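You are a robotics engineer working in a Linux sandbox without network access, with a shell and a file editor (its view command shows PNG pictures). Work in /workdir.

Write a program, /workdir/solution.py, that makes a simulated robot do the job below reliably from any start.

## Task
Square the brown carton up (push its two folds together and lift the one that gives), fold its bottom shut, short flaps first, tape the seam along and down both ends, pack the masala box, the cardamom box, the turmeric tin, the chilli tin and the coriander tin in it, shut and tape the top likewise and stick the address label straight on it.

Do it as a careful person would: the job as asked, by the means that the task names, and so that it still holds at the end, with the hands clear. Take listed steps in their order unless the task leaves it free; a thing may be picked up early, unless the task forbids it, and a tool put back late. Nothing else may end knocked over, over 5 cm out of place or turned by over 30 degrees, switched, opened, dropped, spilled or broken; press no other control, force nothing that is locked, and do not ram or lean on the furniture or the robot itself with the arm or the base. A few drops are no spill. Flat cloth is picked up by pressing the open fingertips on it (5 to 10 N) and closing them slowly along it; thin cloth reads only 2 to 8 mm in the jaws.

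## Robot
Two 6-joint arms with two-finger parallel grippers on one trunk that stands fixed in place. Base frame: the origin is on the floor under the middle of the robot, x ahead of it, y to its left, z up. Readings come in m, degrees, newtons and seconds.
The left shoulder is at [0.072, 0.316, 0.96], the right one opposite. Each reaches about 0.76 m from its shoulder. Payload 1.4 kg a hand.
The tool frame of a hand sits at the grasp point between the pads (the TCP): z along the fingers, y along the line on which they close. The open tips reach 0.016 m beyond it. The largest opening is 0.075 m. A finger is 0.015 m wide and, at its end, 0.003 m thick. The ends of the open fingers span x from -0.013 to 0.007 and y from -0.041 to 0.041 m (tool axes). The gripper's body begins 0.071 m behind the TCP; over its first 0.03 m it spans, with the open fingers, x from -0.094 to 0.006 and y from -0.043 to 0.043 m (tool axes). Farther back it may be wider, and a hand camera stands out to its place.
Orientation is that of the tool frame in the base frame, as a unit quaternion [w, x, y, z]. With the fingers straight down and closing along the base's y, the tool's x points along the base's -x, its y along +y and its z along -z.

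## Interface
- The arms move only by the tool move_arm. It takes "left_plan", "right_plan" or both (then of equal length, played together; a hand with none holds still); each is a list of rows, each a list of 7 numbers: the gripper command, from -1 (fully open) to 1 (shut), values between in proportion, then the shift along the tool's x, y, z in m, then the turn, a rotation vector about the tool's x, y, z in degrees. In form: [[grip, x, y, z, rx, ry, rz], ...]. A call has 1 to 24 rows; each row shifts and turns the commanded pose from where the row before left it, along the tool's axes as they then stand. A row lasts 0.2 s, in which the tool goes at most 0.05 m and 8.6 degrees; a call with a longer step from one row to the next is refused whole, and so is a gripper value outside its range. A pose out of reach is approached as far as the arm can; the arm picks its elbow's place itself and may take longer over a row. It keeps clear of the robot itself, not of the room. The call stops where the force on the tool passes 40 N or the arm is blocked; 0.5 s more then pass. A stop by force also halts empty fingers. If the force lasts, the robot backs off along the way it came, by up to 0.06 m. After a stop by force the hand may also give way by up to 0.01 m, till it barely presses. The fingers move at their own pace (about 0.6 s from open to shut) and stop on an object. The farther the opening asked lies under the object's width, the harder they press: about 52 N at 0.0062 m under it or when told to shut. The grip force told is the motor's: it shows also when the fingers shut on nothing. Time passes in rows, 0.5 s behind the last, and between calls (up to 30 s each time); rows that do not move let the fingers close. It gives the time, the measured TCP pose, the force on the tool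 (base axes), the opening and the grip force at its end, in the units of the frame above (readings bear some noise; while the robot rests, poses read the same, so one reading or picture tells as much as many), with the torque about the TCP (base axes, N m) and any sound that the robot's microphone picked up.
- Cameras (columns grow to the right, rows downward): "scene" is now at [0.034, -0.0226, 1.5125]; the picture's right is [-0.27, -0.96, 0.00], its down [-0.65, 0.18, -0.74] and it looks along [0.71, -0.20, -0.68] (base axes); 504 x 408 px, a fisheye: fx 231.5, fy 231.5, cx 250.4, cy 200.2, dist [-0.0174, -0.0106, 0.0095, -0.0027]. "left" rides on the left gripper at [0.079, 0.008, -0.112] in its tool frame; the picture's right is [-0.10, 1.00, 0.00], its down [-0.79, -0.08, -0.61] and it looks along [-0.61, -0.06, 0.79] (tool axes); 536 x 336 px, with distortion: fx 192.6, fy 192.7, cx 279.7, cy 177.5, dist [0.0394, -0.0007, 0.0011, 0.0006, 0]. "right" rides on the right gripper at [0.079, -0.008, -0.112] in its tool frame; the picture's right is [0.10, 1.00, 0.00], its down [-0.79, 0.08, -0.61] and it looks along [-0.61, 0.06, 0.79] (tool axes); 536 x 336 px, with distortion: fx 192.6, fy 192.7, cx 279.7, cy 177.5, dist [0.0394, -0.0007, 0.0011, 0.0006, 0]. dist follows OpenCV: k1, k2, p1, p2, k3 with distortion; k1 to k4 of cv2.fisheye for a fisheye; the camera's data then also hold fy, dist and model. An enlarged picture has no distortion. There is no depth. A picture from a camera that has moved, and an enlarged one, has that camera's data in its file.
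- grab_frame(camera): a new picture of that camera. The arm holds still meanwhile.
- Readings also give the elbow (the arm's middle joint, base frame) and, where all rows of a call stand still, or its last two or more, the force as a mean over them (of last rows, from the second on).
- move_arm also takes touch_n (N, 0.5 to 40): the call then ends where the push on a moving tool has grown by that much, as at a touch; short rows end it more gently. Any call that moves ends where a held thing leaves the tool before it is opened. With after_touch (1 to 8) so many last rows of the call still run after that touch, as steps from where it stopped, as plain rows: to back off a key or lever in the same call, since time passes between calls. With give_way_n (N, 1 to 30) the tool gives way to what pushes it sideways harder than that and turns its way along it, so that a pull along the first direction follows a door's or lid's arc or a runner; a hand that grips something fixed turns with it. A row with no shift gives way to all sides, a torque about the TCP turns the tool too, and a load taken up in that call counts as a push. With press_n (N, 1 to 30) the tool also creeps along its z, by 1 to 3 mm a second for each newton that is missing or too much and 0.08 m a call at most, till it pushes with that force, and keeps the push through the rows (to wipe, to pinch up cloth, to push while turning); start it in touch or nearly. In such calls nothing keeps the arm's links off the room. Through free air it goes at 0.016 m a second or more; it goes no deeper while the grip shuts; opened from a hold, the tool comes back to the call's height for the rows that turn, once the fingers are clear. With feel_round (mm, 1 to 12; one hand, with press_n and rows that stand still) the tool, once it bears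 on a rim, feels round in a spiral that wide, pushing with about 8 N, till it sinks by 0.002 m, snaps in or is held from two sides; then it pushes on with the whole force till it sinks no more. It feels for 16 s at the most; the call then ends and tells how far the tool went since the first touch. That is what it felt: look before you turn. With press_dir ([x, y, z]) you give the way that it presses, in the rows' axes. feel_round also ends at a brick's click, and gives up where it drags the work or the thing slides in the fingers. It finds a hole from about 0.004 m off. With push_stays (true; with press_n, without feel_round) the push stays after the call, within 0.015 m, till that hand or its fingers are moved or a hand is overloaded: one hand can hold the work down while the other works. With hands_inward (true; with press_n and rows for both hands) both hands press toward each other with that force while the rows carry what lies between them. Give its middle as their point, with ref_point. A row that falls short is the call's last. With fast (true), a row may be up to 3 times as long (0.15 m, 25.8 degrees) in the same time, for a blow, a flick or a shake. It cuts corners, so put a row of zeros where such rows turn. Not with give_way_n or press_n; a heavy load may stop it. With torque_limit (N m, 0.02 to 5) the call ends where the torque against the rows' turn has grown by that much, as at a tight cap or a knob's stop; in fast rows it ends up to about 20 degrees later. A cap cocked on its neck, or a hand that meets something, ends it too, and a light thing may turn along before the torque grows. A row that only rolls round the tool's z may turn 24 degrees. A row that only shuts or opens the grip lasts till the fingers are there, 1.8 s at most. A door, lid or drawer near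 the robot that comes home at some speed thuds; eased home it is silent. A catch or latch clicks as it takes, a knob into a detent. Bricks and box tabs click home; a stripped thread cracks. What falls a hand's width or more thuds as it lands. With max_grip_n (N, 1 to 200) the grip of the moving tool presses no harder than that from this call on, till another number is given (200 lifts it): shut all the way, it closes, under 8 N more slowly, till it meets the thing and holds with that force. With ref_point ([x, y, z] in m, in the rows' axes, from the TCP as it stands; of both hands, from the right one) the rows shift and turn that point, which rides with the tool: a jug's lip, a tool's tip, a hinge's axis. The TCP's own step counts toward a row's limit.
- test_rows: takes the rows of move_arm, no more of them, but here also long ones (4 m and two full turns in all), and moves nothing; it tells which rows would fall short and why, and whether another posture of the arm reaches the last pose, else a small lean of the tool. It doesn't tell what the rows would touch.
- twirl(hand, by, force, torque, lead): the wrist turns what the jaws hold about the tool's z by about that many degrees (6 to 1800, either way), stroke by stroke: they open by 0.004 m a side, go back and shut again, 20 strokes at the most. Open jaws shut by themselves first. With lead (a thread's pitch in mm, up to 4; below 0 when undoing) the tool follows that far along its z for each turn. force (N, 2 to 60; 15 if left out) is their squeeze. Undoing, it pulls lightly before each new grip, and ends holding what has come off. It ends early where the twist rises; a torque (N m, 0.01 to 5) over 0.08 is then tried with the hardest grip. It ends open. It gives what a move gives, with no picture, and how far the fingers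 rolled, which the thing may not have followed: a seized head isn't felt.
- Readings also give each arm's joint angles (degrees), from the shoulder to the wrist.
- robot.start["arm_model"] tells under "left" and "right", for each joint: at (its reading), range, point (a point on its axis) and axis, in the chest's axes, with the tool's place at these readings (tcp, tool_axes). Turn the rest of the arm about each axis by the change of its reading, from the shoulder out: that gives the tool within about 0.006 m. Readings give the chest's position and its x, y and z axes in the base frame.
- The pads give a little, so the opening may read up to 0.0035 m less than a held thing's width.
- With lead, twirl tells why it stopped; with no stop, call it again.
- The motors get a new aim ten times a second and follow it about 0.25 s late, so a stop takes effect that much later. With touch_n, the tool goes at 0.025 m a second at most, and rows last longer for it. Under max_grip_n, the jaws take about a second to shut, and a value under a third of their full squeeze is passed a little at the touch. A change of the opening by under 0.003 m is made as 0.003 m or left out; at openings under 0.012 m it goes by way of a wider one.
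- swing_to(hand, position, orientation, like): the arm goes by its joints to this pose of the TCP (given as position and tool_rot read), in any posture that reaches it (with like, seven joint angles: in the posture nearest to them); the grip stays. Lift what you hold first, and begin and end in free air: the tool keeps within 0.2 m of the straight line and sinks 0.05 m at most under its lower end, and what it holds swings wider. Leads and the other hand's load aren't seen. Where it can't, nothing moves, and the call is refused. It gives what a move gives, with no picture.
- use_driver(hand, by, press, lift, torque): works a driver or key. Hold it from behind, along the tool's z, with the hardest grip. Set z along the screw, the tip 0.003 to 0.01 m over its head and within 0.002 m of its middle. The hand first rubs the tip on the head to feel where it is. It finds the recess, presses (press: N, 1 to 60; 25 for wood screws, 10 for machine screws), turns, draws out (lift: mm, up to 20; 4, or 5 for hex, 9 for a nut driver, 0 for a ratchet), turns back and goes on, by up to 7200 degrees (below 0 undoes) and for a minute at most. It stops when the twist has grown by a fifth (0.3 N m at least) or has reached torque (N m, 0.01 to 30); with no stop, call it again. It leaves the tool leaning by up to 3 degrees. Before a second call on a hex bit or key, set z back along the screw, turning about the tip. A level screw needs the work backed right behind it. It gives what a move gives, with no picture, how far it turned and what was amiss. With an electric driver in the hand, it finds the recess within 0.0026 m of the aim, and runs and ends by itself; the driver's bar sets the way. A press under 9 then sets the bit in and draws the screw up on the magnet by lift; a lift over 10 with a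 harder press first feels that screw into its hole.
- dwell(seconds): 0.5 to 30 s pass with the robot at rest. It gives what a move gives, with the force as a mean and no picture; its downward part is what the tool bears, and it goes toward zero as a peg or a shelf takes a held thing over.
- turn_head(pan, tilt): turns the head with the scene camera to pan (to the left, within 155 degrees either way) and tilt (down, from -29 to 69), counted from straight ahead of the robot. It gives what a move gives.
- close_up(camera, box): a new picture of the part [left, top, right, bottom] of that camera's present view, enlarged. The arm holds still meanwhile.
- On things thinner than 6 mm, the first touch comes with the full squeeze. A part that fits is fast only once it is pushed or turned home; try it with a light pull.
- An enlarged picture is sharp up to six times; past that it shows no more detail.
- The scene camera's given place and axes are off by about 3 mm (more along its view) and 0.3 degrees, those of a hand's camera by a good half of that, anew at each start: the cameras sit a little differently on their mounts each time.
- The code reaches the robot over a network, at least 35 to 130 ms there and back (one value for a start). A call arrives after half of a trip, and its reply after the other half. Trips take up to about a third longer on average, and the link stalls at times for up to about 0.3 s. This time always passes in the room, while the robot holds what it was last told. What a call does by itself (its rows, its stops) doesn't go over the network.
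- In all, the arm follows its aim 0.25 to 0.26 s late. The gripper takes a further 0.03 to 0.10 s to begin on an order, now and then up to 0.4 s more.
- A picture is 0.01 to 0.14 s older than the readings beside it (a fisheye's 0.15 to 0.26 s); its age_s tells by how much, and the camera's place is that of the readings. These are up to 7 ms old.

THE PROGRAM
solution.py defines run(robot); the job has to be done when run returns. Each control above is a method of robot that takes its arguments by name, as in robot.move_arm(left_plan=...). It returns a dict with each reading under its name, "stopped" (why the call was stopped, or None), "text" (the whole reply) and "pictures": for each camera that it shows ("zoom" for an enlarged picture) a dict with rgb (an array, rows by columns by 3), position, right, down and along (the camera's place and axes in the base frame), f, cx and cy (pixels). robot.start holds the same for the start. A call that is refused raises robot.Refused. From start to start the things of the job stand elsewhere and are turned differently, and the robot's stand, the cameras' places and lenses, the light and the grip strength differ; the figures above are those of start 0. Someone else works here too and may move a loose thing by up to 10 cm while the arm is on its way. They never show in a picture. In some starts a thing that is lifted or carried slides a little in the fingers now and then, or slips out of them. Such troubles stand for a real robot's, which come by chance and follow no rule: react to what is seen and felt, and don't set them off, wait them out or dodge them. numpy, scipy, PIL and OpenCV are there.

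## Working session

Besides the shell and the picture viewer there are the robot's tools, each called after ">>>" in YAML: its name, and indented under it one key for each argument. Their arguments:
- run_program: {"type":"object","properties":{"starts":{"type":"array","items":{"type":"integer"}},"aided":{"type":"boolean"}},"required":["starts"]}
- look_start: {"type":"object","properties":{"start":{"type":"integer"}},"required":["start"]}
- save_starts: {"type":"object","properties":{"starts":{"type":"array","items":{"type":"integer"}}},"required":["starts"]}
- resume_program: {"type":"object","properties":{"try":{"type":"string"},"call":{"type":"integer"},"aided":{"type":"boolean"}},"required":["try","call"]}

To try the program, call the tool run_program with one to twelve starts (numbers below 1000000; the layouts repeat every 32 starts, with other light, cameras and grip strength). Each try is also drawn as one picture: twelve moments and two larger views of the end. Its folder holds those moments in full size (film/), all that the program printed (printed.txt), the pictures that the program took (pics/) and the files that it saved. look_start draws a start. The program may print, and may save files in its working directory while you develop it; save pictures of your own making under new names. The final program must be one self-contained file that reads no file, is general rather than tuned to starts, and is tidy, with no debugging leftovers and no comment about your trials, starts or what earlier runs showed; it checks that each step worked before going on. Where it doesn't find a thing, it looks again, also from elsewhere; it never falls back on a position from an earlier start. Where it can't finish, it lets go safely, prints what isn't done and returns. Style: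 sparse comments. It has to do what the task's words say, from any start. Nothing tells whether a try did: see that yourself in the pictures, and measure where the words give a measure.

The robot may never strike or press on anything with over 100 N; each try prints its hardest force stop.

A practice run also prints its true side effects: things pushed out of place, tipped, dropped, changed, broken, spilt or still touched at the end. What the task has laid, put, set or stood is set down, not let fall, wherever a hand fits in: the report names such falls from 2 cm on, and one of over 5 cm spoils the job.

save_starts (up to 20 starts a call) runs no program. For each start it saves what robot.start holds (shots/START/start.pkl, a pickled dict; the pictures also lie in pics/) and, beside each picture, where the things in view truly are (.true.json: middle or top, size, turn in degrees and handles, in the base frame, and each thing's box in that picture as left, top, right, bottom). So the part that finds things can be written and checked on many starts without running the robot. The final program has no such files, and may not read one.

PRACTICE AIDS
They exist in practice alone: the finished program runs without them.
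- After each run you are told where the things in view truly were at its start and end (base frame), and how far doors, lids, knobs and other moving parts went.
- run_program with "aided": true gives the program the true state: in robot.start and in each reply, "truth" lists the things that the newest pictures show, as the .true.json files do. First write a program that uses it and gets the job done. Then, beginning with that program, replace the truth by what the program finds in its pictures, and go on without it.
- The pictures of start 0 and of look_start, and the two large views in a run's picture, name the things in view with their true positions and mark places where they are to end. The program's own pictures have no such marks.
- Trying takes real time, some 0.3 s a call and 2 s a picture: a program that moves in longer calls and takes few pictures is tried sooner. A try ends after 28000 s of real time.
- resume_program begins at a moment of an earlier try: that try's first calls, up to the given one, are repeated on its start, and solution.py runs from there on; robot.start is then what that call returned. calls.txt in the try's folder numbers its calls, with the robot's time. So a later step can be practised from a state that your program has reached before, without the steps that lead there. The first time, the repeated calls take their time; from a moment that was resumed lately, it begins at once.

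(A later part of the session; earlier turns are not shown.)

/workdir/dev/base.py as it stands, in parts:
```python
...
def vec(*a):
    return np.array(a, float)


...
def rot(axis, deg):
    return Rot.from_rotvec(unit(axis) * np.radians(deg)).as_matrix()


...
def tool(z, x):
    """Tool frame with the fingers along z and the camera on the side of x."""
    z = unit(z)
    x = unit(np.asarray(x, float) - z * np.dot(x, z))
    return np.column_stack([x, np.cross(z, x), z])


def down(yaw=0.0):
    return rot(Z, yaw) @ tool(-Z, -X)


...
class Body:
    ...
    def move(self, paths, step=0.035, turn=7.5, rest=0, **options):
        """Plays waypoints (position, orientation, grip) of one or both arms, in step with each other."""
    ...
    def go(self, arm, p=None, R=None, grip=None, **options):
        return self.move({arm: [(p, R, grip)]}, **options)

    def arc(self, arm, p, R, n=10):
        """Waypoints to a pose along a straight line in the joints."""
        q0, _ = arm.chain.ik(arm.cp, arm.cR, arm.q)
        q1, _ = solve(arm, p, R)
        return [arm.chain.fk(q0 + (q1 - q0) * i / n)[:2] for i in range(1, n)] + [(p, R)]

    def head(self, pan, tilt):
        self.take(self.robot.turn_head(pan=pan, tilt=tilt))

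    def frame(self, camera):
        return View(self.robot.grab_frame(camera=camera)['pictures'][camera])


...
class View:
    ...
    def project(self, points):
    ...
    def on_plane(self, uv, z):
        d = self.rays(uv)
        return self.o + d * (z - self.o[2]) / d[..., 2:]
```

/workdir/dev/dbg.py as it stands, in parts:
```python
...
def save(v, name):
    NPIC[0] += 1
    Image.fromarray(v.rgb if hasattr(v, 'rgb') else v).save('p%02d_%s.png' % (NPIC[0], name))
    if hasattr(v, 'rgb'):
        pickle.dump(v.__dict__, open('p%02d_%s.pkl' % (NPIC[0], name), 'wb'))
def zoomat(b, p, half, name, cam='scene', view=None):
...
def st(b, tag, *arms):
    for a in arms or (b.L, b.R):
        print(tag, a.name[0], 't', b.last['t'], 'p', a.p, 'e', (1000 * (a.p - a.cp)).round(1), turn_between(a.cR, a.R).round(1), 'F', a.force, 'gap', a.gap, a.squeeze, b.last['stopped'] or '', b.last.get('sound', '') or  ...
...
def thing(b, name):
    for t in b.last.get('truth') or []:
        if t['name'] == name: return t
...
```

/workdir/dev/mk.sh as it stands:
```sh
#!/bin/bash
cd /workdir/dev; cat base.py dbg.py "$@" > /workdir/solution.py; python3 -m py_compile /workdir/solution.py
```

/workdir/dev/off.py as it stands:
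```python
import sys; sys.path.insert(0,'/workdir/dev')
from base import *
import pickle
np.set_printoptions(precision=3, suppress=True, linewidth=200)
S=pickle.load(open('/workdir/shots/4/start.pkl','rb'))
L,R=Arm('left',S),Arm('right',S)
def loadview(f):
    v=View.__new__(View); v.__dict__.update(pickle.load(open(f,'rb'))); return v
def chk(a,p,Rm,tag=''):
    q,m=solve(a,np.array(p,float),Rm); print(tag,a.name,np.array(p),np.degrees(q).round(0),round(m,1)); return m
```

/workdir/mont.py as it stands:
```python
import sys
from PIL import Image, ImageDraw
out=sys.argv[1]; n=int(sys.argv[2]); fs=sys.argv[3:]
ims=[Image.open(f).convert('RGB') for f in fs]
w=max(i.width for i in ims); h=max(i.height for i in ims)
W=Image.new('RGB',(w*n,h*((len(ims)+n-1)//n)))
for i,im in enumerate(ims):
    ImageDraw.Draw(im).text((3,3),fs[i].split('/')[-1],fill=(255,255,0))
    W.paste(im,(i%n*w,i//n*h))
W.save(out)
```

```bash
cd /workdir; python3 -c "
import json
for c in ['scene']:
    for t in json.load(open(f'shots/28/pics/000_{c}.true.json'))['things']: print(t)
"; ls start0/pics; ls runs/014_start28; ls runs/014_start28/film
```

```text
{'name': 'brown carton', 'centre': [0.415, 0.075, 0.742], 'size': [0.22, 0.101, 0.004], 'yaw': -90.0, 'tilt': 0, 'foot_top_z': [0.74, 0.743]}
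{'name': 'masala box', 'centre': [0.49, 0.444, 0.758], 'size': [0.085, 0.048, 0.036], 'yaw': -144.0, 'tilt': 0, 'foot_top_z': [0.74, 0.776], 'box': [119, 236, 136, 253]}
{'name': 'brown carton inside', 'top': [0.37, 0.075, 0.818], 'size': [0.208, 0.138], 'yaw': -90.0}
{'name': 'cardamom box', 'centre': [0.553, 0.277, 0.758], 'size': [0.085, 0.048, 0.036], 'yaw': 27.0, 'tilt': 0, 'foot_top_z': [0.74, 0.776], 'box': [155, 213, 175, 237]}
{'name': 'turmeric tin', 'centre': [0.27, 0.364, 0.76], 'size': [0.054, 0.054, 0.041], 'yaw': -55.0, 'tilt': 0, 'foot_top_z': [0.74, 0.781], 'box': [126, 282, 146, 302]}
{'name': 'chilli tin', 'centre': [0.374, 0.37, 0.76], 'size': [0.054, 0.054, 0.041], 'yaw': 18.0, 'tilt': 0, 'foot_top_z': [0.74, 0.781], 'box': [129, 256, 146, 275]}
{'name': 'coriander tin', 'centre': [0.624, 0.187, 0.76], 'size': [0.054, 0.054, 0.041], 'yaw': -115.0, 'tilt': 0, 'foot_top_z': [0.74, 0.781], 'box': [181, 200, 194, 217]}
{'name': 'address label', 'centre': [0.405, -0.43, 0.815], 'size': [0.076, 0.114, 0.0], 'yaw': -90.0, 'tilt': 0, 'foot_top_z': [0.814, 0.816], 'box': [339, 220, 368, 249]}
{'name': 'label feeder', 'centre': [0.431, -0.43, 0.777], 'size': [0.12, 0.118, 0.075], 'yaw': -90.0, 'tilt': 0, 'foot_top_z': [0.74, 0.815], 'box': [326, 215, 369, 251]}
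{'name': 'red tape gun', 'centre': [0.438, -0.281, 0.769], 'size': [0.307, 0.125, 0.058], 'yaw': 2.0, 'tilt': 0, 'foot_top_z': [0.74, 0.798], 'handles': [[0.346, -0.302, 0.769]], 'box': [290, 199, 333, 276]}
{'name': 'brown carton left bottom flap', 'centre': [0.33, 0.11, 0.748], 'handles': [[0.3, 0.086, 0.749]], 'moves': 'turns', 'axis': [0.0, -1.0, 0.03], 'pivot': [0.368, 0.11, 0.748], 'now': 0.0, 'shut_open': [90.0, 0.0], 'box': [184, 263, 228, 290]}
{'name': 'brown carton left wall', 'centre': [0.415, 0.11, 0.748], 'moves': 'turns', 'axis': [-1.0, 0.0, 0.0], 'pivot': [0.415, 0.035, 0.749], 'now': 2.0, 'shut_open': [90.0, 0.0], 'box': [184, 241, 227, 270]}
{'name': 'brown carton front bottom flap', 'centre': [0.326, 0.075, 0.742], 'handles': [[0.296, 0.111, 0.742]], 'moves': 'turns', 'axis': [0.0, 1.0, 0.0], 'pivot': [0.364, 0.075, 0.742], 'now': 0.0, 'shut_open': [90.0, 0.0], 'box': [185, 266, 245, 291]}
{'name': 'brown carton left top flap', 'centre': [0.5, 0.11, 0.748], 'handles': [[0.53, 0.11, 0.748]], 'moves': 'turns', 'axis': [0.0, 1.0, -0.03], 'pivot': [0.462, 0.11, 0.748], 'now': 0.0, 'shut_open': [90.0, 0.0], 'box': [187, 225, 226, 246]}
{'name': 'brown carton right bottom flap', 'centre': [0.33, -0.11, 0.744], 'handles': [[0.3, -0.086, 0.744]], 'moves': 'turns', 'axis': [0.0, 1.0, -0.03], 'pivot': [0.368, -0.11, 0.744], 'now': -0.0, 'shut_open': [90.0, 0.0]}
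{'name': 'brown carton front top flap', 'centre': [0.504, 0.075, 0.742], 'handles': [[0.534, 0.075, 0.742]], 'moves': 'turns', 'axis': [0.0, -1.0, 0.0], 'pivot': [0.466, 0.075, 0.742], 'now': 0.0, 'shut_open': [90.0, 0.0]}
000_left.json
000_left.png
000_right.json
000_right.png
000_scene.json
000_scene.png
calls.txt
film
film.png
jlog.pkl
p01_arc.pkl
p01_arc.png
p02_arc.pkl
p02_arc.png
p03_arc.pkl
p03_arc.png
p04_arc.pkl
p04_arc.png
p05_arc.pkl
p05_arc.png
p06_arc.pkl
p06_arc.png
p07_free.pkl
p07_free.png
p08_free.pkl
p08_free.png
p09_free.pkl
p09_free.png
pics
printed.txt
solution.py
00_0s.png
01_5s.png
02_11s.png
03_17s.png
04_22s.png
05_27s.png
06_36s.png
07_36s.png
08_42s.png
09_50s.png
10_59s.png
11_64s.png
```

View /workdir/start0/pics/000_scene.png

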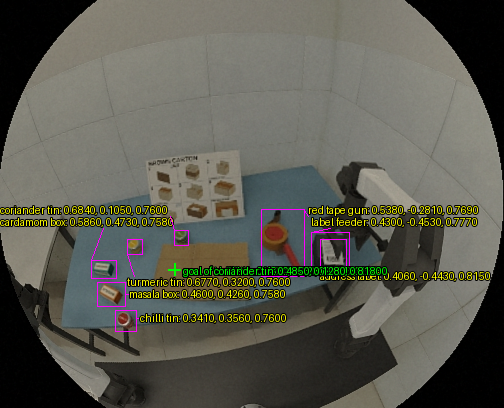

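View /workdir/runs/014_start28/film.png

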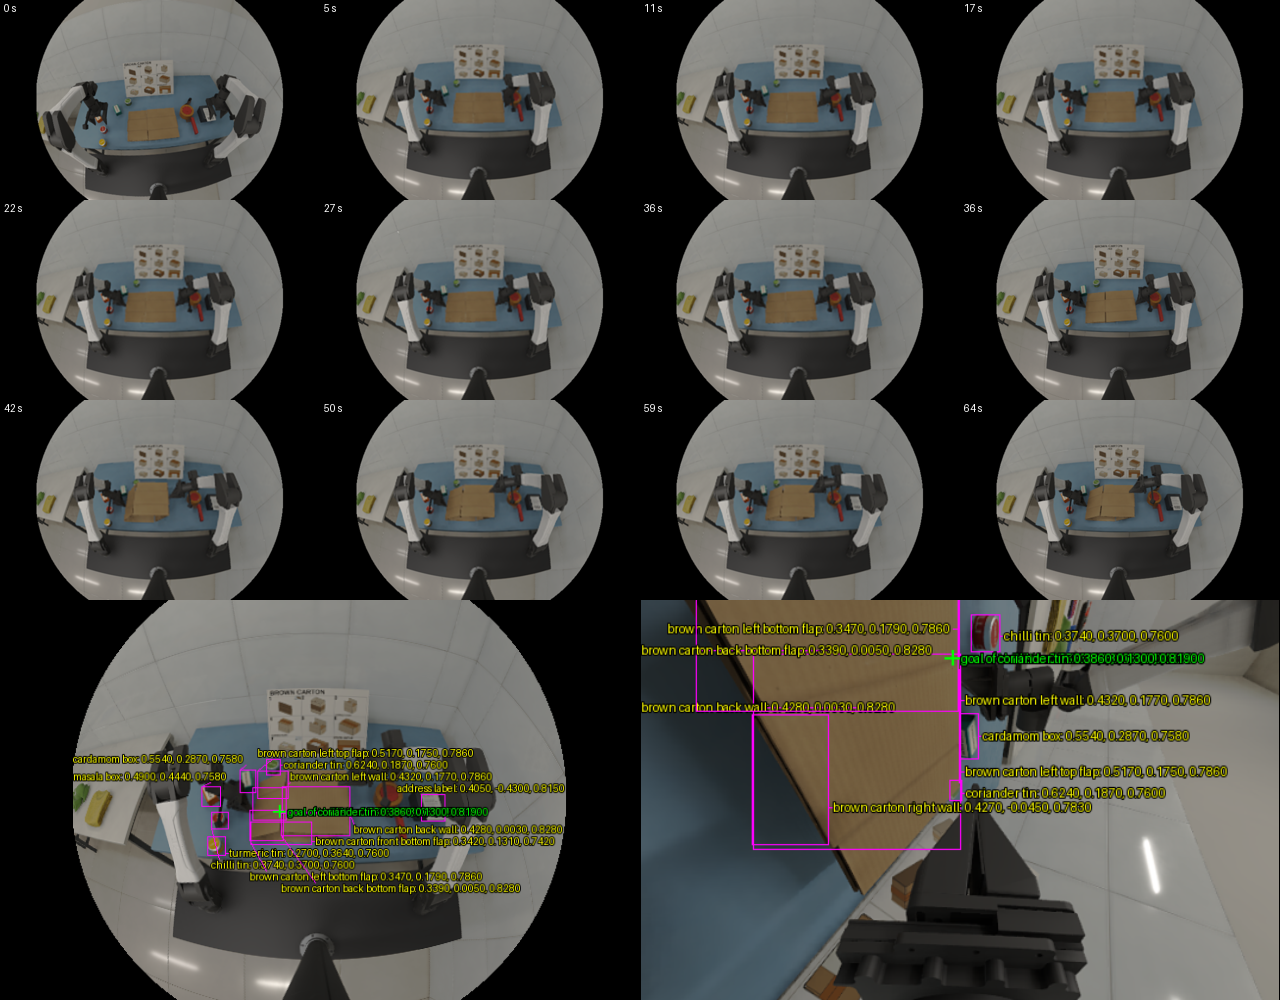

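```bash
cd /workdir; ls runs/00[3-9]*/ | head -120; cat runs/014_start28/printed.txt | tail -30
```

```text
runs/003_start1/:
pics

runs/004_start4/:
calls.txt
card.png
card_a.png
card_b.png
card_c.png
card_d.png
carton.png
feeder.png
film
film.png
gun.png
pics
printed.txt
solution.py

runs/005_start4/:
calls.txt
film
film.png
pics
printed.txt
solution.py

runs/006_start4/:
calls.txt
film
film.png
p01_gunz.pkl
p01_gunz.png
p02_gunz.pkl
p02_gunz.png
p03_r.pkl
p03_r.png
p04_rz.pkl
p04_rz.png
p05_r.pkl
p05_r.png
p06_rz.pkl
p06_rz.png
p07_r.pkl
p07_r.png
p08_rz.pkl
p08_rz.png
p09_r.pkl
p09_r.png
p10_rz.pkl
p10_rz.png
p11_r.pkl
p11_r.png
p12_rz.pkl
p12_rz.png
pics
printed.txt
solution.py

runs/007_start4/:
calls.txt
film
film.png
p01_L.pkl
p01_L.png
p02_R.pkl
p02_R.png
p03_arc.pkl
p03_arc.png
p04_arc.pkl
p04_arc.png
p05_arc.pkl
p05_arc.png
p06_arc.pkl
p06_arc.png
p07_arc.pkl
p07_arc.png
p08_arc.pkl
p08_arc.png
p09_free.pkl
p09_free.png
p10_free.pkl
p10_free.png
pics
printed.txt
solution.py

runs/008_start4/:
calls.txt
film
film.png
p01_dn.pkl
p01_dn.png
p01_pose.pkl
p02_dn90.pkl
p02_dn90.png
p02_pose.pkl
pics
printed.txt
solution.py

runs/009_start4/:
calls.txt
film
film.png
p01_pose.pkl
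p01_top.pkl
p01_top.png
p02_pose.pkl
p02_topc.pkl
p02_topc.png
p03_pose.pkl
p03_side.pkl
p03_side.png
p04_pose.pkl
p04_side.pkl
p04_side.png
pics
printed.txt
solution.py
down l t 5.3 p [0.4143 0.2554 0.7524] e [-0.7  0.4  1.4] [-0.6  0.2 -0.5] F [-0.6  0.9  2.6] gap 0.0 44.8  
down r t 5.3 p [ 0.4145 -0.1967  0.7601] e [-0.5  0.3  3.1] [ 0.3 -0.  -0.6] F [-0.5  0.3  3. ] gap 0.0 38.1  
   truth: bbf=0; brown carton [0.415, 0.122, 0.742] yaw -89.0 tilt 0; bw=178; lbf=0; ltf=0; lw=2; rbf=-0; rw=2
13.1 8 R [ 0.4154 -0.1271  0.7664] [ 0.4 -8.1  0.6] L [0.4139 0.2535 0.7517] [-0.1  6.4  2.7] 2.0 0
14.8 16 R [ 0.4164 -0.1248  0.7668] [ -2.7 -15.3   1. ] L [0.4141 0.2518 0.7525] [ 2.7 13.9  3. ] 2.2 0
16.6 24 R [ 0.4177 -0.1229  0.7673] [  1.7 -20.2   1.8] L [0.4142 0.2502 0.7529] [-2.5 17.9  1.8] 2.1 0
17.6 24 R [ 0.4178 -0.1229  0.7672] [  3.8 -20.1   2.3] L [0.4142 0.2502 0.7529] [-1.1 19.3  2.6] 2.0 0
18.7 24 R [ 0.4178 -0.1229  0.7672] [  2.5 -20.5   2. ] L [0.4142 0.2502 0.7529] [-2.53 19.85  2.4 ] 2.0 0
20.0 28 R [ 0.4187 -0.1217  0.7673] [ -4.1 -24.3   2.5] L [0.4139 0.2493 0.7533] [-2.5 22.6  1.7] 2.0 0
21.0 28 R [ 0.4189 -0.1217  0.7673] [ -4.9 -24.5   2. ] L [0.4138 0.2493 0.7533] [-2.5 22.7  2.4] 2.0 0
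22.0 28 R [ 0.419  -0.1217  0.7674] [ -4.15 -24.05   2.71] L [0.4137 0.2493 0.7533] [-2.72 22.59  0.95] 2.0 0
23.2 30 R [ 0.4194 -0.1211  0.7681] [ -1.  -26.5   1.4] L [0.4135 0.2489 0.7537] [ 0.4 25.4  0.9] 2.1 0
24.4 32 R [ 0.4209 -0.1208  0.7682] [ -3.8 -28.    1.7] L [0.4126 0.2486 0.7536] [ 2.7 29.1  1.6] 2.1 0
25.5 34 R [ 0.4232 -0.1201  0.7687] [ -3.4 -29.6   2.1] L [0.4121 0.2475 0.754 ] [ 0.9 30.  -1.5] 2.3 0
   [t=27.1] STOP stopped in row 3 (right hand): the arm was blocked; the commanded pose is now the measured one
27.1 36 R [ 0.4244 -0.1272  0.7661] [ 1.9 -5.2  1.8] L [0.4123 0.2533 0.7518] [0.5 8.  2.6] 2.0 0
   [t=31.5] STOP stopped in row 20 (right hand): the arm was blocked; the commanded pose is now the measured one
31.5 38 R [ 0.4267 -0.126   0.7668] [ 2.7 -4.6 -1.2] L [0.408  0.2529 0.7523] [-1.5  6.4  1.8] 2.1 0
   [t=36.2] STOP stopped in row 21 (right hand): the arm was blocked; the commanded pose is now the measured one
36.2 40 R [ 0.43  -0.125  0.77 ] [-1.6 -6.4 -1.2] L [0.405  0.2535 0.7521] [1.1 7.  1.7] 3.3 0
38.5 20 R [ 0.4221 -0.1257  0.8018] [  4.8 -10.7  -1.7] L [0.4079 0.2539 0.7514] [-1.9 10.5  3.6] 3.9 {'name': 'brown carton', 'centre': [0.414, 0.136, 0.751], 'size': [0.22, 0.101, 0.004], 'yaw': -87.0, 'tilt': 5, 'foot_top_z': [0.74, 0.762]}
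40.3 35 R [ 0.4168 -0.1034  0.8423] [ 4.2 -8.4  1.1] L [0.4108 0.2551 0.7499] [ 0.  10.4  4.2] 35.6 {'name': 'brown carton', 'centre': [0.414, 0.137, 0.742], 'size': [0.22, 0.101, 0.004], 'yaw': -88.0, 'tilt': 0, 'foot_top_z': [0.74, 0.743]}
42.1 50 R [ 0.4128 -0.0728  0.876 ] [ 3.  -4.   0.1] L [0.414  0.2554 0.75  ] [2.1 9.3 4.9] 53.8 {'name': 'brown carton', 'centre': [0.425, 0.136, 0.742], 'size': [0.22, 0.101, 0.004], 'yaw': -92.0, 'tilt': 0, 'foot_top_z': [0.74, 0.744]}
44.5 70 R [ 0.4126 -0.0283  0.9015] [-0.6 -3.1 -0.4] L [0.414  0.2556 0.75  ] [0.6 8.  4.8] 73.3 {'name': 'brown carton', 'centre': [0.428, 0.136, 0.743], 'size': [0.22, 0.101, 0.004], 'yaw': -92.0, 'tilt': 1, 'foot_top_z': [0.741, 0.745]}
46.7 90 R [0.4095 0.0231 0.9158] [-3.6 -3.9  2.1] L [0.4144 0.2551 0.75  ] [0.2 5.4 2.6] 91.9 {'name': 'brown carton', 'centre': [0.429, 0.135, 0.747], 'size': [0.22, 0.101, 0.004], 'yaw': -92.0, 'tilt': 2, 'foot_top_z': [0.741, 0.752]}
   truth: bbf=0; brown carton [0.431, 0.129, 0.742] yaw -91.0 tilt 0; btf=0; bw=147; fbf=0; lbf=0; ltf=0; lw=33; rw=33
   truth: bbf=0; brown carton [0.431, 0.129, 0.742] yaw -91.0 tilt 0; bw=147; fbf=0; ftf=1; lbf=0; ltf=0; lw=33; rw=33
   truth: bbf=0; brown carton [0.431, 0.129, 0.742] yaw -91.0 tilt 0; bw=147; fbf=0; ftf=1; lbf=0; ltf=0; lw=33; rw=33
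```

```bash
cd /workdir; python3 mont.py /tmp/a.png 3 runs/004_start4/card.png runs/004_start4/gun.png runs/004_start4/feeder.png runs/006_start4/p04_rz.png runs/006_start4/p06_rz.png runs/006_start4/p08_rz.png runs/006_start4/p10_rz.png runs/006_start4/p12_rz.png runs/006_start4/p02_gunz.png; python3 -c "
from PIL import Image; print(Image.open('/tmp/a.png').size)"
```

```text
(1608, 1512)
```

View /tmp/a.png

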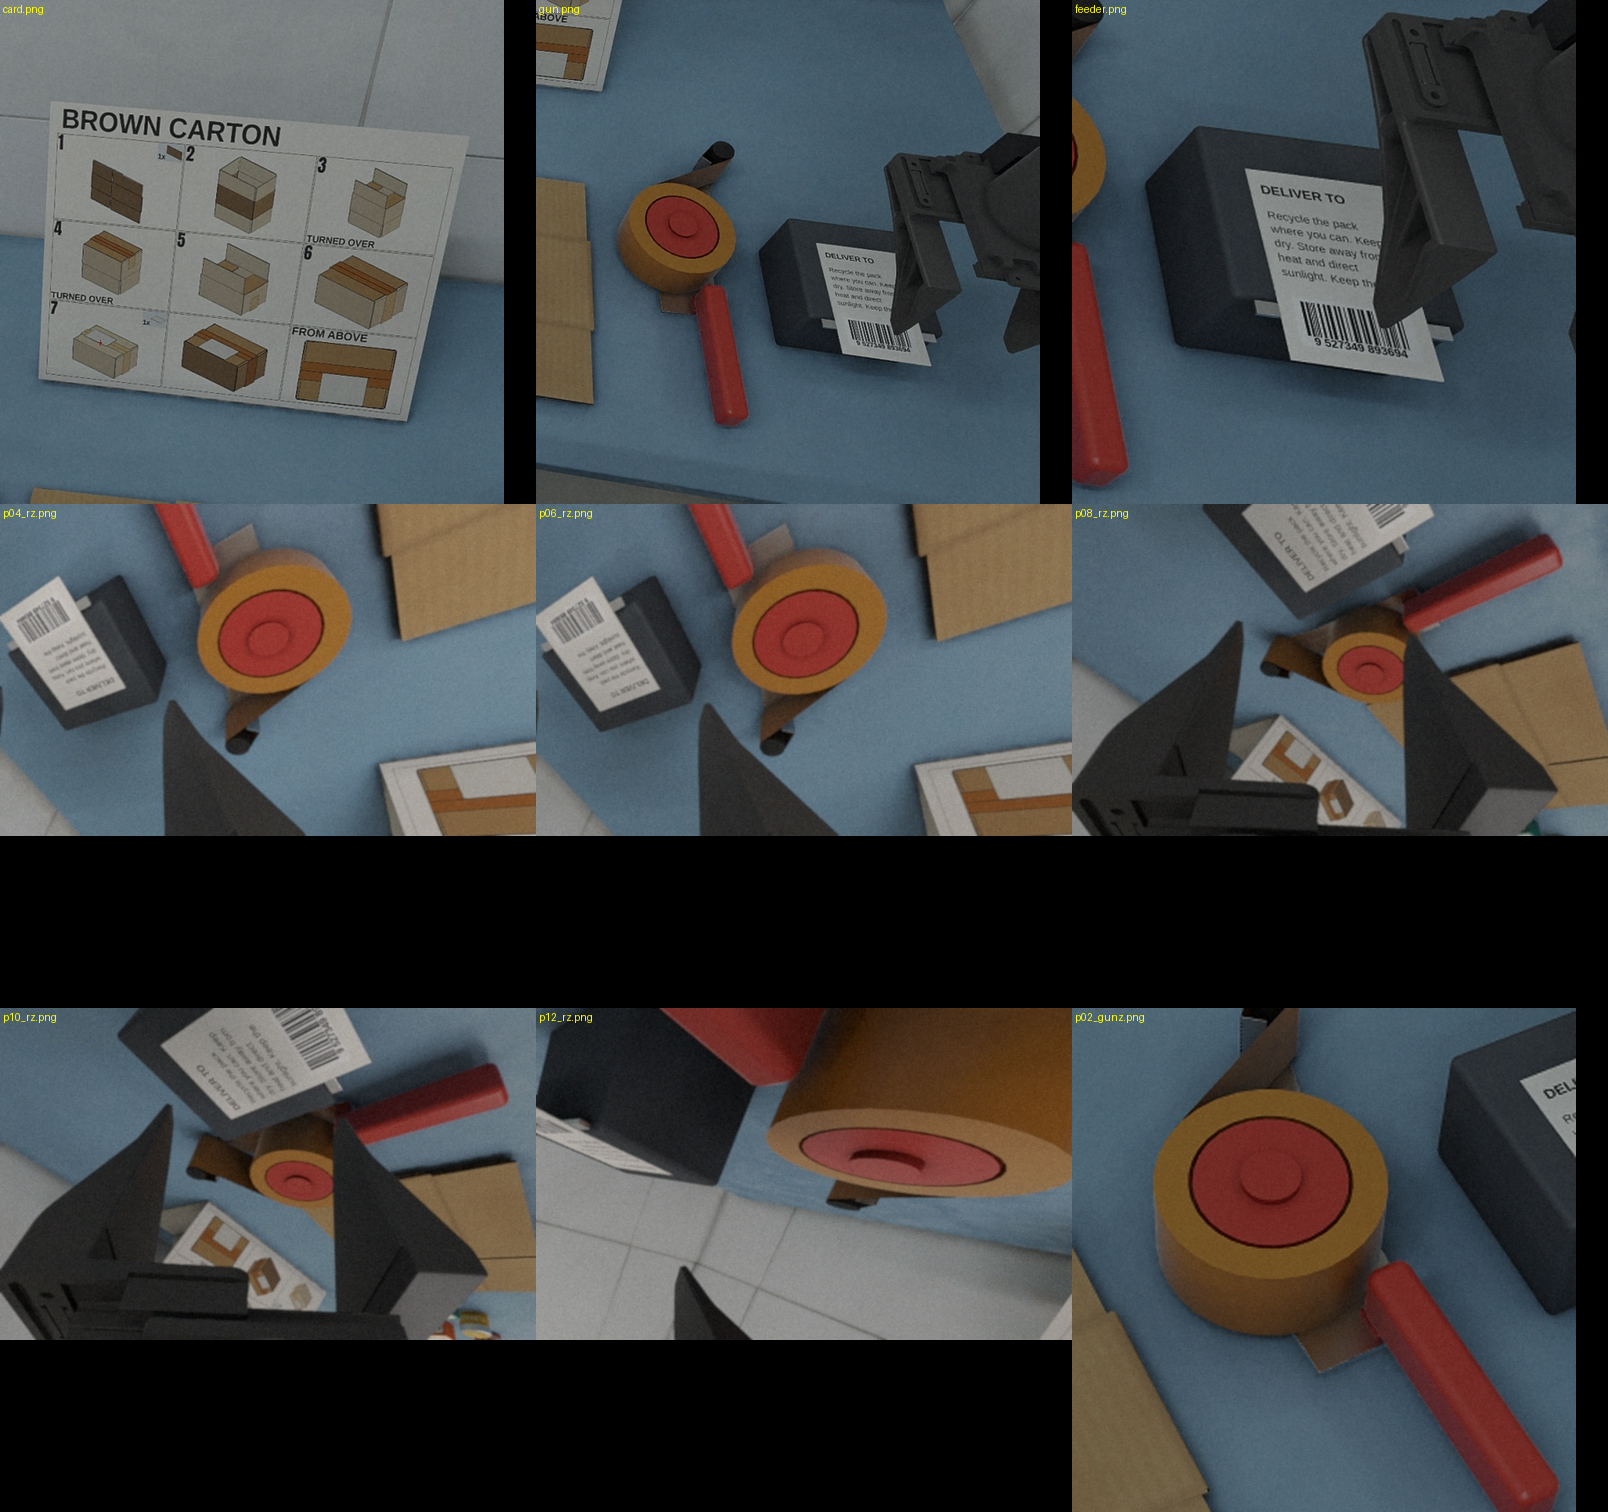

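```bash
cd /workdir/dev; cat > t1.py <<'EOF'
from off import *
for p in [(0.415,0.0,1.0),(0.415,-0.1,1.0),(0.415,0.15,1.0),(0.415,0.25,0.95),(0.5,0.0,0.95),(0.5,0.25,0.9),(0.5,-0.25,0.9),(0.5,-0.05,1.15)]:
    for a in (-60,0,60):
        chk(R,p,rot(X,a)@tool(X,Z),a)
EOF
python3 t1.py
cat > e6.py <<'EOF'
def run(robot):
    b = Body(robot); L, R = b.L, b.R
    g = thing(b, 'red tape gun'); print(g)
    h = np.array(g['handles'][0]); Rg = down(g['yaw'])
    b.head(-25, 55)
    zoomat(b, np.array(g['centre']), 60, 'gun0')
    zoomat(b, np.array(g['centre']) + vec(0.13, 0, 0), 18, 'gun0')
    b.move({R: [(h + vec(0, 0, 0.12), Rg, -0.6), (h + vec(0, 0, -0.005),)]}); st(b, 'at', R)
    b.go(R, grip=1); st(b, 'shut', R)
    b.go(R, R.cp + 0.03 * Z, step=0.01); st(b, 'lift', R); print(thing(b, 'red tape gun'))
    b.go(R, R.cp + 0.12 * Z, step=0.02, rest=3); st(b, 'lift', R); print(thing(b, 'red tape gun'))
    b.move({R: b.arc(R, vec(0.45, -0.15, 1.12), tool(X, Z))}, rest=3); st(b, 'up', R); print(thing(b, 'red tape gun'))
    zoomat(b, R.p + vec(0, 0, -0.1), 80, 'up')
    for a in (0, 60, -60):
        Rr = rot(X, a) @ tool(X, Z)
        b.go(R, vec(0.45, -0.15, 1.15), Rr, rest=2); st(b, a, R); print(thing(b, 'red tape gun'))
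        zoomat(b, R.p - 0.22 * R.R[:, 0], 28, 'roller')
    save(b.frame('right'), 'hand')
    print(b.last['text'])
EOF
./mk.sh e6.py
```

```text
-60 right [0.415 0.    1.   ] [ 54.  25. 141. -76. 144. 120.] -2.0
0 right [0.415 0.    1.   ] [  58.   33.  133.  -77.  148. -180.] -62.0
60 right [0.415 0.    1.   ] [  61.   33.  124.  -68.  151. -120.] -2.0
-60 right [ 0.415 -0.1    1.   ] [ 41.  15. 159. -84. 131. 120.] -2.0
0 right [ 0.415 -0.1    1.   ] [  47.   25.  153.  -88.  137. -180.] -62.0
60 right [ 0.415 -0.1    1.   ] [  52.   22.  146.  -78.  142. -120.] -2.0
-60 right [0.415 0.15  1.   ] [ 65.  43. 106. -58. 155. 120.] -1.9
0 right [0.415 0.15  1.   ] [ 67.  51.  94. -56. 157. 180.] -62.0
60 right [0.415 0.15  1.   ] [  69.   55.   81.  -46.  159. -120.] -2.0
-60 right [0.415 0.25  0.95 ] [ 70.  66.  71. -47. 160. 120.] -2.0
0 right [0.415 0.25  0.95 ] [ 71.  79.  50. -39. 161. 180.] -62.0
60 right [0.415 0.25  0.95 ] [  72.   89.   22.  -21.  162. -120.] -99.0
-60 right [0.5  0.   0.95] [ 44.  42. 126. -78. 134. 120.] -2.0
0 right [0.5  0.   0.95] [  48.   49.  118.  -77.  138. -180.] -62.0
60 right [0.5  0.   0.95] [  51.   48.  111.  -69.  141. -120.] -2.0
-60 right [0.5  0.25 0.9 ] [ 62.  83.  48. -41. 152. 120.] -2.0
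0 right [0.5  0.25 0.9 ] [  63.  109.   -2.  -16.  153. -179.] -99.0
60 right [0.5  0.25 0.9 ] [  65.   97.   16.  -21.  152. -118.] -99.0
-60 right [ 0.5  -0.25  0.9 ] [   2.   50.  149. -109.   92.  120.] -20.9
0 right [ 0.5  -0.25  0.9 ] [  10.   57.  145. -112.  100. -180.] -62.0
60 right [ 0.5  -0.25  0.9 ] [  18.   50.  146. -106.  108. -120.] -17.7
-60 right [ 0.5  -0.05  1.15] [ 38.   4. 122. -36. 128. 120.] -2.0
0 right [ 0.5  -0.05  1.15] [  42.   11.  119.  -40.  132. -180.] -62.0
60 right [ 0.5  -0.05  1.15] [  46.   15.  109.  -34.  136. -120.] -2.0
```

>>> run_program:
  starts: [28]
  aided: true

```text
start 28: the program ran to its end; ended at 21 s after 18 calls; force stops 0; side effects: tape gun is still touched; picture: runs/015_start28/film.png
truly, at the start (base frame, m): brown carton middle [0.415, 0.075, 0.742], turned -90.0 degrees; masala box middle [0.49, 0.444, 0.758], turned -144.0 degrees; brown carton inside top [0.37, 0.075, 0.818], turned -90.0 degrees; cardamom box middle [0.553, 0.277, 0.758], turned 27.0 degrees; turmeric tin middle [0.27, 0.364, 0.76], turned -55.0 degrees; chilli tin middle [0.374, 0.37, 0.76], turned 18.0 degrees; coriander tin middle [0.624, 0.187, 0.76], turned -115.0 degrees; address label middle [0.405, -0.43, 0.815], turned -90.0 degrees; label feeder middle [0.431, -0.43, 0.777], turned -90.0 degrees; red tape gun middle [0.438, -0.281, 0.769], turned 2.0 degrees; brown carton left bottom flap middle [0.33, 0.11, 0.748], turned to 0.0 degrees (shut 90.0, open 0.0); brown carton left wall middle [0.415, 0.11, 0.748], turned to 2.0 degrees (shut 90.0, open 0.0); brown carton front bottom flap middle [0.326, 0.075, 0.742], turned to 0.0 degrees (shut 90.0, open 0.0); brown carton left top flap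 middle [0.5, 0.11, 0.748], turned to 0.0 degrees (shut 90.0, open 0.0); brown carton right bottom flap middle [0.33, -0.11, 0.744], turned to -0.0 degrees (shut 90.0, open 0.0); brown carton front top flap middle [0.504, 0.075, 0.742], turned to 0.0 degrees (shut 90.0, open 0.0)
truly, at the end (base frame, m): brown carton middle [0.415, 0.075, 0.742], turned -90.0 degrees; masala box middle [0.49, 0.444, 0.758], turned -144.0 degrees; brown carton inside top [0.37, 0.075, 0.818], turned -90.0 degrees; cardamom box middle [0.553, 0.277, 0.758], turned 27.0 degrees; turmeric tin middle [0.27, 0.364, 0.76], turned -55.0 degrees; chilli tin middle [0.374, 0.37, 0.76], turned 18.0 degrees; coriander tin middle [0.624, 0.187, 0.76], turned -115.0 degrees; address label middle [0.405, -0.43, 0.815], turned -90.0 degrees; red tape gun middle [0.46, -0.173, 0.932], turned 116.0 degrees; brown carton left bottom flap middle [0.33, 0.11, 0.748], turned to 0.0 degrees (shut 90.0, open 0.0); brown carton back top flap middle [0.504, -0.075, 0.751], turned to 0.0 degrees (shut 90.0, open 0.0); brown carton right wall middle [0.415, -0.11, 0.744], turned to 2.0 degrees (shut 90.0, open 0.0); brown carton left wall middle [0.415, 0.11, 0.748], turned to 2.0 degrees (shut 90.0, open 0.0); label feeder middle [0.431, -0.43, 0.777], turned -90.0 degrees; brown carton back wall middle [0.415, -0.075, 0.751], turned to 178.0 degrees (shut 90.0, open 0.0); brown carton front bottom flap middle [0.326, 0.075, 0.742], turned to 0.0 degrees (shut 90.0, open 0.0)
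truly, parts that move: brown carton left bottom flap turns from 90 (shut) to 0 (open) degrees: 0 at the start, 0 to 0 on the way, 0 at the end; brown carton left wall turns from 90 (shut) to 0 (open) degrees: 2 at the start, 2 to 2 on the way, 2 at the end; brown carton front bottom flap turns from 90 (shut) to 0 (open) degrees: 0 at the start, 0 to 0 on the way, 0 at the end; brown carton left top flap turns from 90 (shut) to 0 (open) degrees: 0 at the start, 0 to 0 on the way, 0 at the end; brown carton right bottom flap turns from 90 (shut) to 0 (open) degrees: -0 at the start, -0 to -0 on the way, -0 at the end; brown carton front top flap turns from 90 (shut) to 0 (open) degrees: 0 at the start, 0 to 0 on the way, 0 at the end; brown carton right wall turns from 90 (shut) to 0 (open) degrees: 2 at the start, 2 to 2 on the way, 2 at the end; brown carton back bottom flap turns from 90 (shut) to 0 (open) degrees: 0 at the start, 0 to 0 on the way, 0 at the end
-0.2237  0.9958] e [  45.9  -73.7 -124.2] [-17.2 -29.3  46.8] F [ 4.2  1.  -3.5] gap 0.0218 58.1  
{'name': 'red tape gun', 'centre': [0.456, -0.169, 0.922], 'size': [0.307, 0.125, 0.058], 'yaw': 116.0, 'tilt': 53, 'foot_top_z': [0.785, 1.059], 'handles': [[0.499, -0.228, 0.983]]}
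   [t=15.0] right hand out of reach, approached as far as the arm can: row 1 (row 1: joint 6 at its end (1 is at the shoulder); short by 0.021 m and 1.0 degrees)
0 r t 15.0 p [ 0.4989 -0.2316  1.0063] e [  48.9  -81.6 -143.7] [-17.2 -27.6  47.3] F [ 0.7  0.9 -7.2] gap 0.0218 58.0  
{'name': 'red tape gun', 'centre': [0.461, -0.174, 0.932], 'size': [0.307, 0.125, 0.058], 'yaw': 115.0, 'tilt': 54, 'foot_top_z': [0.793, 1.07], 'handles': [[0.502, -0.234, 0.994]]}
60 r t 17.8 p [ 0.4978 -0.234   1.011 ] e [  47.8  -84.  -139. ] [-33.    1.1  45.3] F [-3.64 -1.28 -5.12] gap 0.0218 58.1  
{'name': 'red tape gun', 'centre': [0.509, -0.142, 1.007], 'size': [0.307, 0.125, 0.058], 'yaw': 78.0, 'tilt': 56, 'foot_top_z': [0.907, 1.106], 'handles': [[0.499, -0.236, 1.0]]}
   [t=20.4] right hand out of reach, approached as far as the arm can: row 9 (row 9: joint 6 at its end (1 is at the shoulder); short by 0.001 m and 7.0 degrees)
-60 r t 20.4 p [ 0.4993 -0.2301  1.0053] e [  49.3  -80.1 -144.7] [ -1.5 -38.4 104.7] F [ 4.5  2.6 -3.6] gap 0.0218 57.1  
{'name': 'red tape gun', 'centre': [0.46, -0.173, 0.932], 'size': [0.307, 0.125, 0.058], 'yaw': 116.0, 'tilt': 53, 'foot_top_z': [0.794, 1.069], 'handles': [[0.503, -0.232, 0.993]]}
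t: 20.4
left_position: [0.327, 0.3024, 0.9551]
left_tool_rot: [0.002, 0.004, 1.0, 0.002]
left_contact_force: [0.2, 0.0, 1.0]
left_wrist_torque: [0.02, 0.04, -0.01]
left_finger_gap: 0.0749
left_gripper_force: 0.2
left_joint angles: [-0.2, 8.5, 0.0, 101.0, 70.2, 90.2, -0.8]
left_elbow: [0.1192, 0.3, 1.221]
right_position: [0.4993, -0.2301, 1.0053]
right_tool_rot: [-0.169, 0.789, -0.384, 0.448]
right_contact_force: [4.5, 2.6, -3.6]
right_wrist_torque: [-0.35, -0.14, -0.03]
right_finger_gap: 0.0218
right_gripper_force: 57.1
right_joint angles: [22.0, 0.6, 0.0, 129.2, -4.0, 112.7, -117.8]
right_elbow: [0.0809, -0.291, 1.224]
right hand out of reach, approached as far as the arm can: row 9 (row 9: joint 6 at its end (1 is at the shoulder); short by 0.001 m and 7.0 degrees)
right joints allow a turn about the tool's z of: [240.0, 0.0]
chest position: [-0.0, -0.0001, 0.9599]
chest axes: [[1.0, 0.0, -0.0001], [0.0, 1.0, 0.0], [0.0001, 0.0, 1.0]]
head pan, tilt: [-24.9, 54.9]
```

```bash
cd /workdir; head -12 runs/015_start28/printed.txt | cut -c1-260; python3 mont.py /tmp/a.png 3 runs/015_start28/p0[1-7]*.png
```

```text
{'name': 'red tape gun', 'centre': [0.438, -0.281, 0.769], 'size': [0.307, 0.125, 0.058], 'yaw': 2.0, 'tilt': 0, 'foot_top_z': [0.74, 0.798], 'handles': [[0.346, -0.302, 0.769]]}
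at r t 4.0 p [ 0.3415 -0.3038  0.769 ] e [-4.5 -1.8  5. ] [ 0.1  1.1 -0.2] F [1.  0.1 1.6] gap 0.0601 0.0  
shut r t 5.1 p [ 0.3459 -0.303   0.7666] e [-0.1 -1.   2.6] [ 0.1  0.1 -0.4] F [-0.61 -0.02  3.03] gap 0.0218 57.9  
lift r t 6.3 p [ 0.3415 -0.3029  0.7918] e [-4.5 -0.9 -2.2] [ 0.1  1.1 -0.1] F [ 0.5  0.4 -6.5] gap 0.0218 57.9  
{'name': 'red tape gun', 'centre': [0.434, -0.283, 0.791], 'size': [0.307, 0.125, 0.058], 'yaw': 2.0, 'tilt': 2, 'foot_top_z': [0.757, 0.824], 'handles': [[0.341, -0.303, 0.793]]}
lift r t 8.7 p [ 0.3416 -0.3017  0.9112] e [-4.4  0.3 -2.8] [ 0.1  1.5 -0.1] F [ 0.41 -0.41 -5.93] gap 0.0218 58.1  
{'name': 'red tape gun', 'centre': [0.434, -0.283, 0.909], 'size': [0.307, 0.125, 0.058], 'yaw': 1.0, 'tilt': 2, 'foot_top_z': [0.875, 0.944], 'handles': [[0.341, -0.303, 0.913]]}
   [t=14.0] right hand out of reach, approached as far as the arm can: row 4 (row 4: joint 6 at its end (1 is at the shoulder); short by 0.004 m and 3.0 degrees)
up r t 14.0 p [ 0.4959 -0.2237  0.9958] e [  45.9  -73.7 -124.2] [-17.2 -29.3  46.8] F [ 4.2  1.  -3.5] gap 0.0218 58.1  
{'name': 'red tape gun', 'centre': [0.456, -0.169, 0.922], 'size': [0.307, 0.125, 0.058], 'yaw': 116.0, 'tilt': 53, 'foot_top_z': [0.785, 1.059], 'handles': [[0.499, -0.228, 0.983]]}
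   [t=15.0] right hand out of reach, approached as far as the arm can: row 1 (row 1: joint 6 at its end (1 is at the shoulder); short by 0.021 m and 1.0 degrees)
0 r t 15.0 p [ 0.4989 -0.2316  1.0063] e [  48.9  -81.6 -143.7] [-17.2 -27.6  47.3] F [ 0.7  0.9 -7.2] gap 0.0218 58.0  
```

View /tmp/a.png

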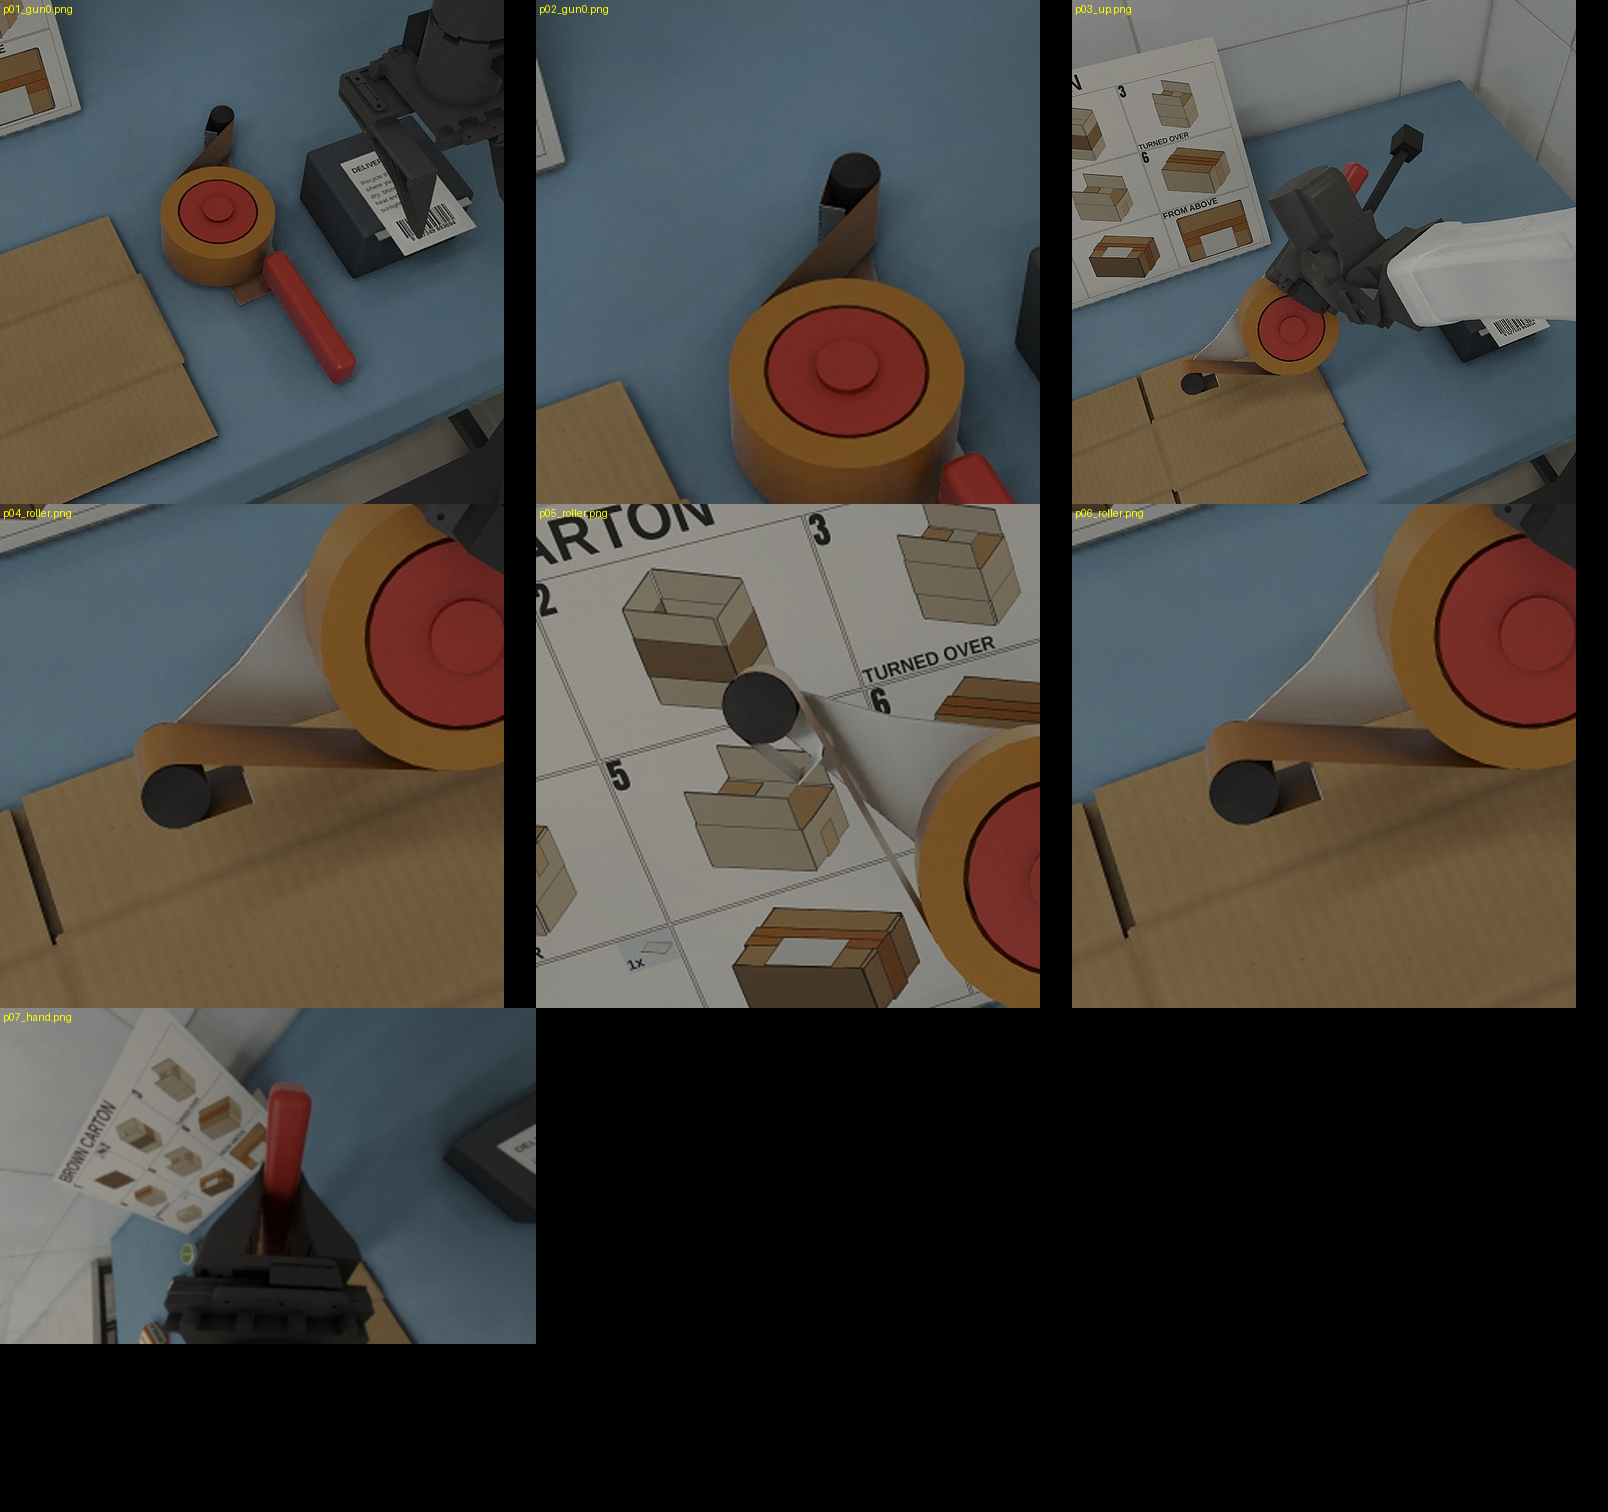

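```bash
cd /workdir/dev; cat > t2.py <<'EOF'
from off import *
c=vec(0.438,-0.281,0.769); Rg=rot(Z,2)
def loc(v,uv,z): return ((v.on_plane(np.array(uv,float),z)-c)@Rg)
v=loadview('../runs/015_start28/p02_gun0.pkl')
for n,uv,z in [('roller',(855-536,172),0.795),('rollerL',(830-536,172),0.795),('rollerR',(881-536,172),0.795),('blade',(820-536,206),0.795),('bladeroot',(845-536,211),0.795),('hub',(847-536,365),0.798),('rollL',(730-536,372),0.793),('rollR',(964-536,372),0.793),('rollF',(847-536,278),0.793),('rollN',(847-536,468),0.793)]:
    print(n,loc(v,uv,z))
v=loadview('../runs/015_start28/p01_gun0.pkl')
for n,uv,z in [('h0',(272,254),0.785),('h1',(346,372),0.785),('plate',(241,304),0.742),('plate2',(270,294),0.742)]:
    print(n,loc(v,uv,z))
# ortho view
for f,name in (('p01_gun0','a'),('p02_gun0','b')):
    v=loadview(f'../runs/015_start28/{f}.pkl')
    g=np.stack(np.meshgrid(np.arange(0.17,-0.17,-0.0004),np.arange(0.1,-0.1,-0.0004),indexing='ij'),-1)
    P=np.concatenate([g,np.zeros_like(g[...,:1])+0.025],-1)@Rg.T+c
    uv=v.project(P).astype(np.float32)
    im=cv2.remap(v.rgb,uv[...,0],uv[...,1],cv2.INTER_CUBIC)
    im=np.clip(im*1.8,0,255).astype(np.uint8)
    for i in range(0,850,25): cv2.line(im,(0,i),(6,i),(255,255,255))
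    for i in range(0,500,25): cv2.line(im,(i,0),(i,6),(255,255,255))
    cv2.line(im,(250,0),(250,850),(0,255,0)); cv2.line(im,(0,425),(500,425),(0,255,0))
    globals()[name]=im
cv2.imwrite('/tmp/a.png',np.hstack([a,b])[...,::-1])
EOF
python3 t2.py
```

```text
roller [ 0.142 -0.049  0.026]
rollerL [ 0.148 -0.037  0.026]
rollerR [ 0.136 -0.06   0.026]
blade [ 0.13  -0.023  0.026]
bladeroot [ 0.121 -0.032  0.026]
hub [0.036 0.012 0.029]
rollL [0.06  0.06  0.024]
rollR [ 0.011 -0.036  0.024]
rollF [ 0.085 -0.014  0.024]
rollN [-0.011  0.037  0.024]
h0 [-0.025 -0.013  0.016]
h1 [-0.159 -0.01   0.016]
plate [-0.038  0.025 -0.027]
plate2 [-0.041 -0.005 -0.027]
```

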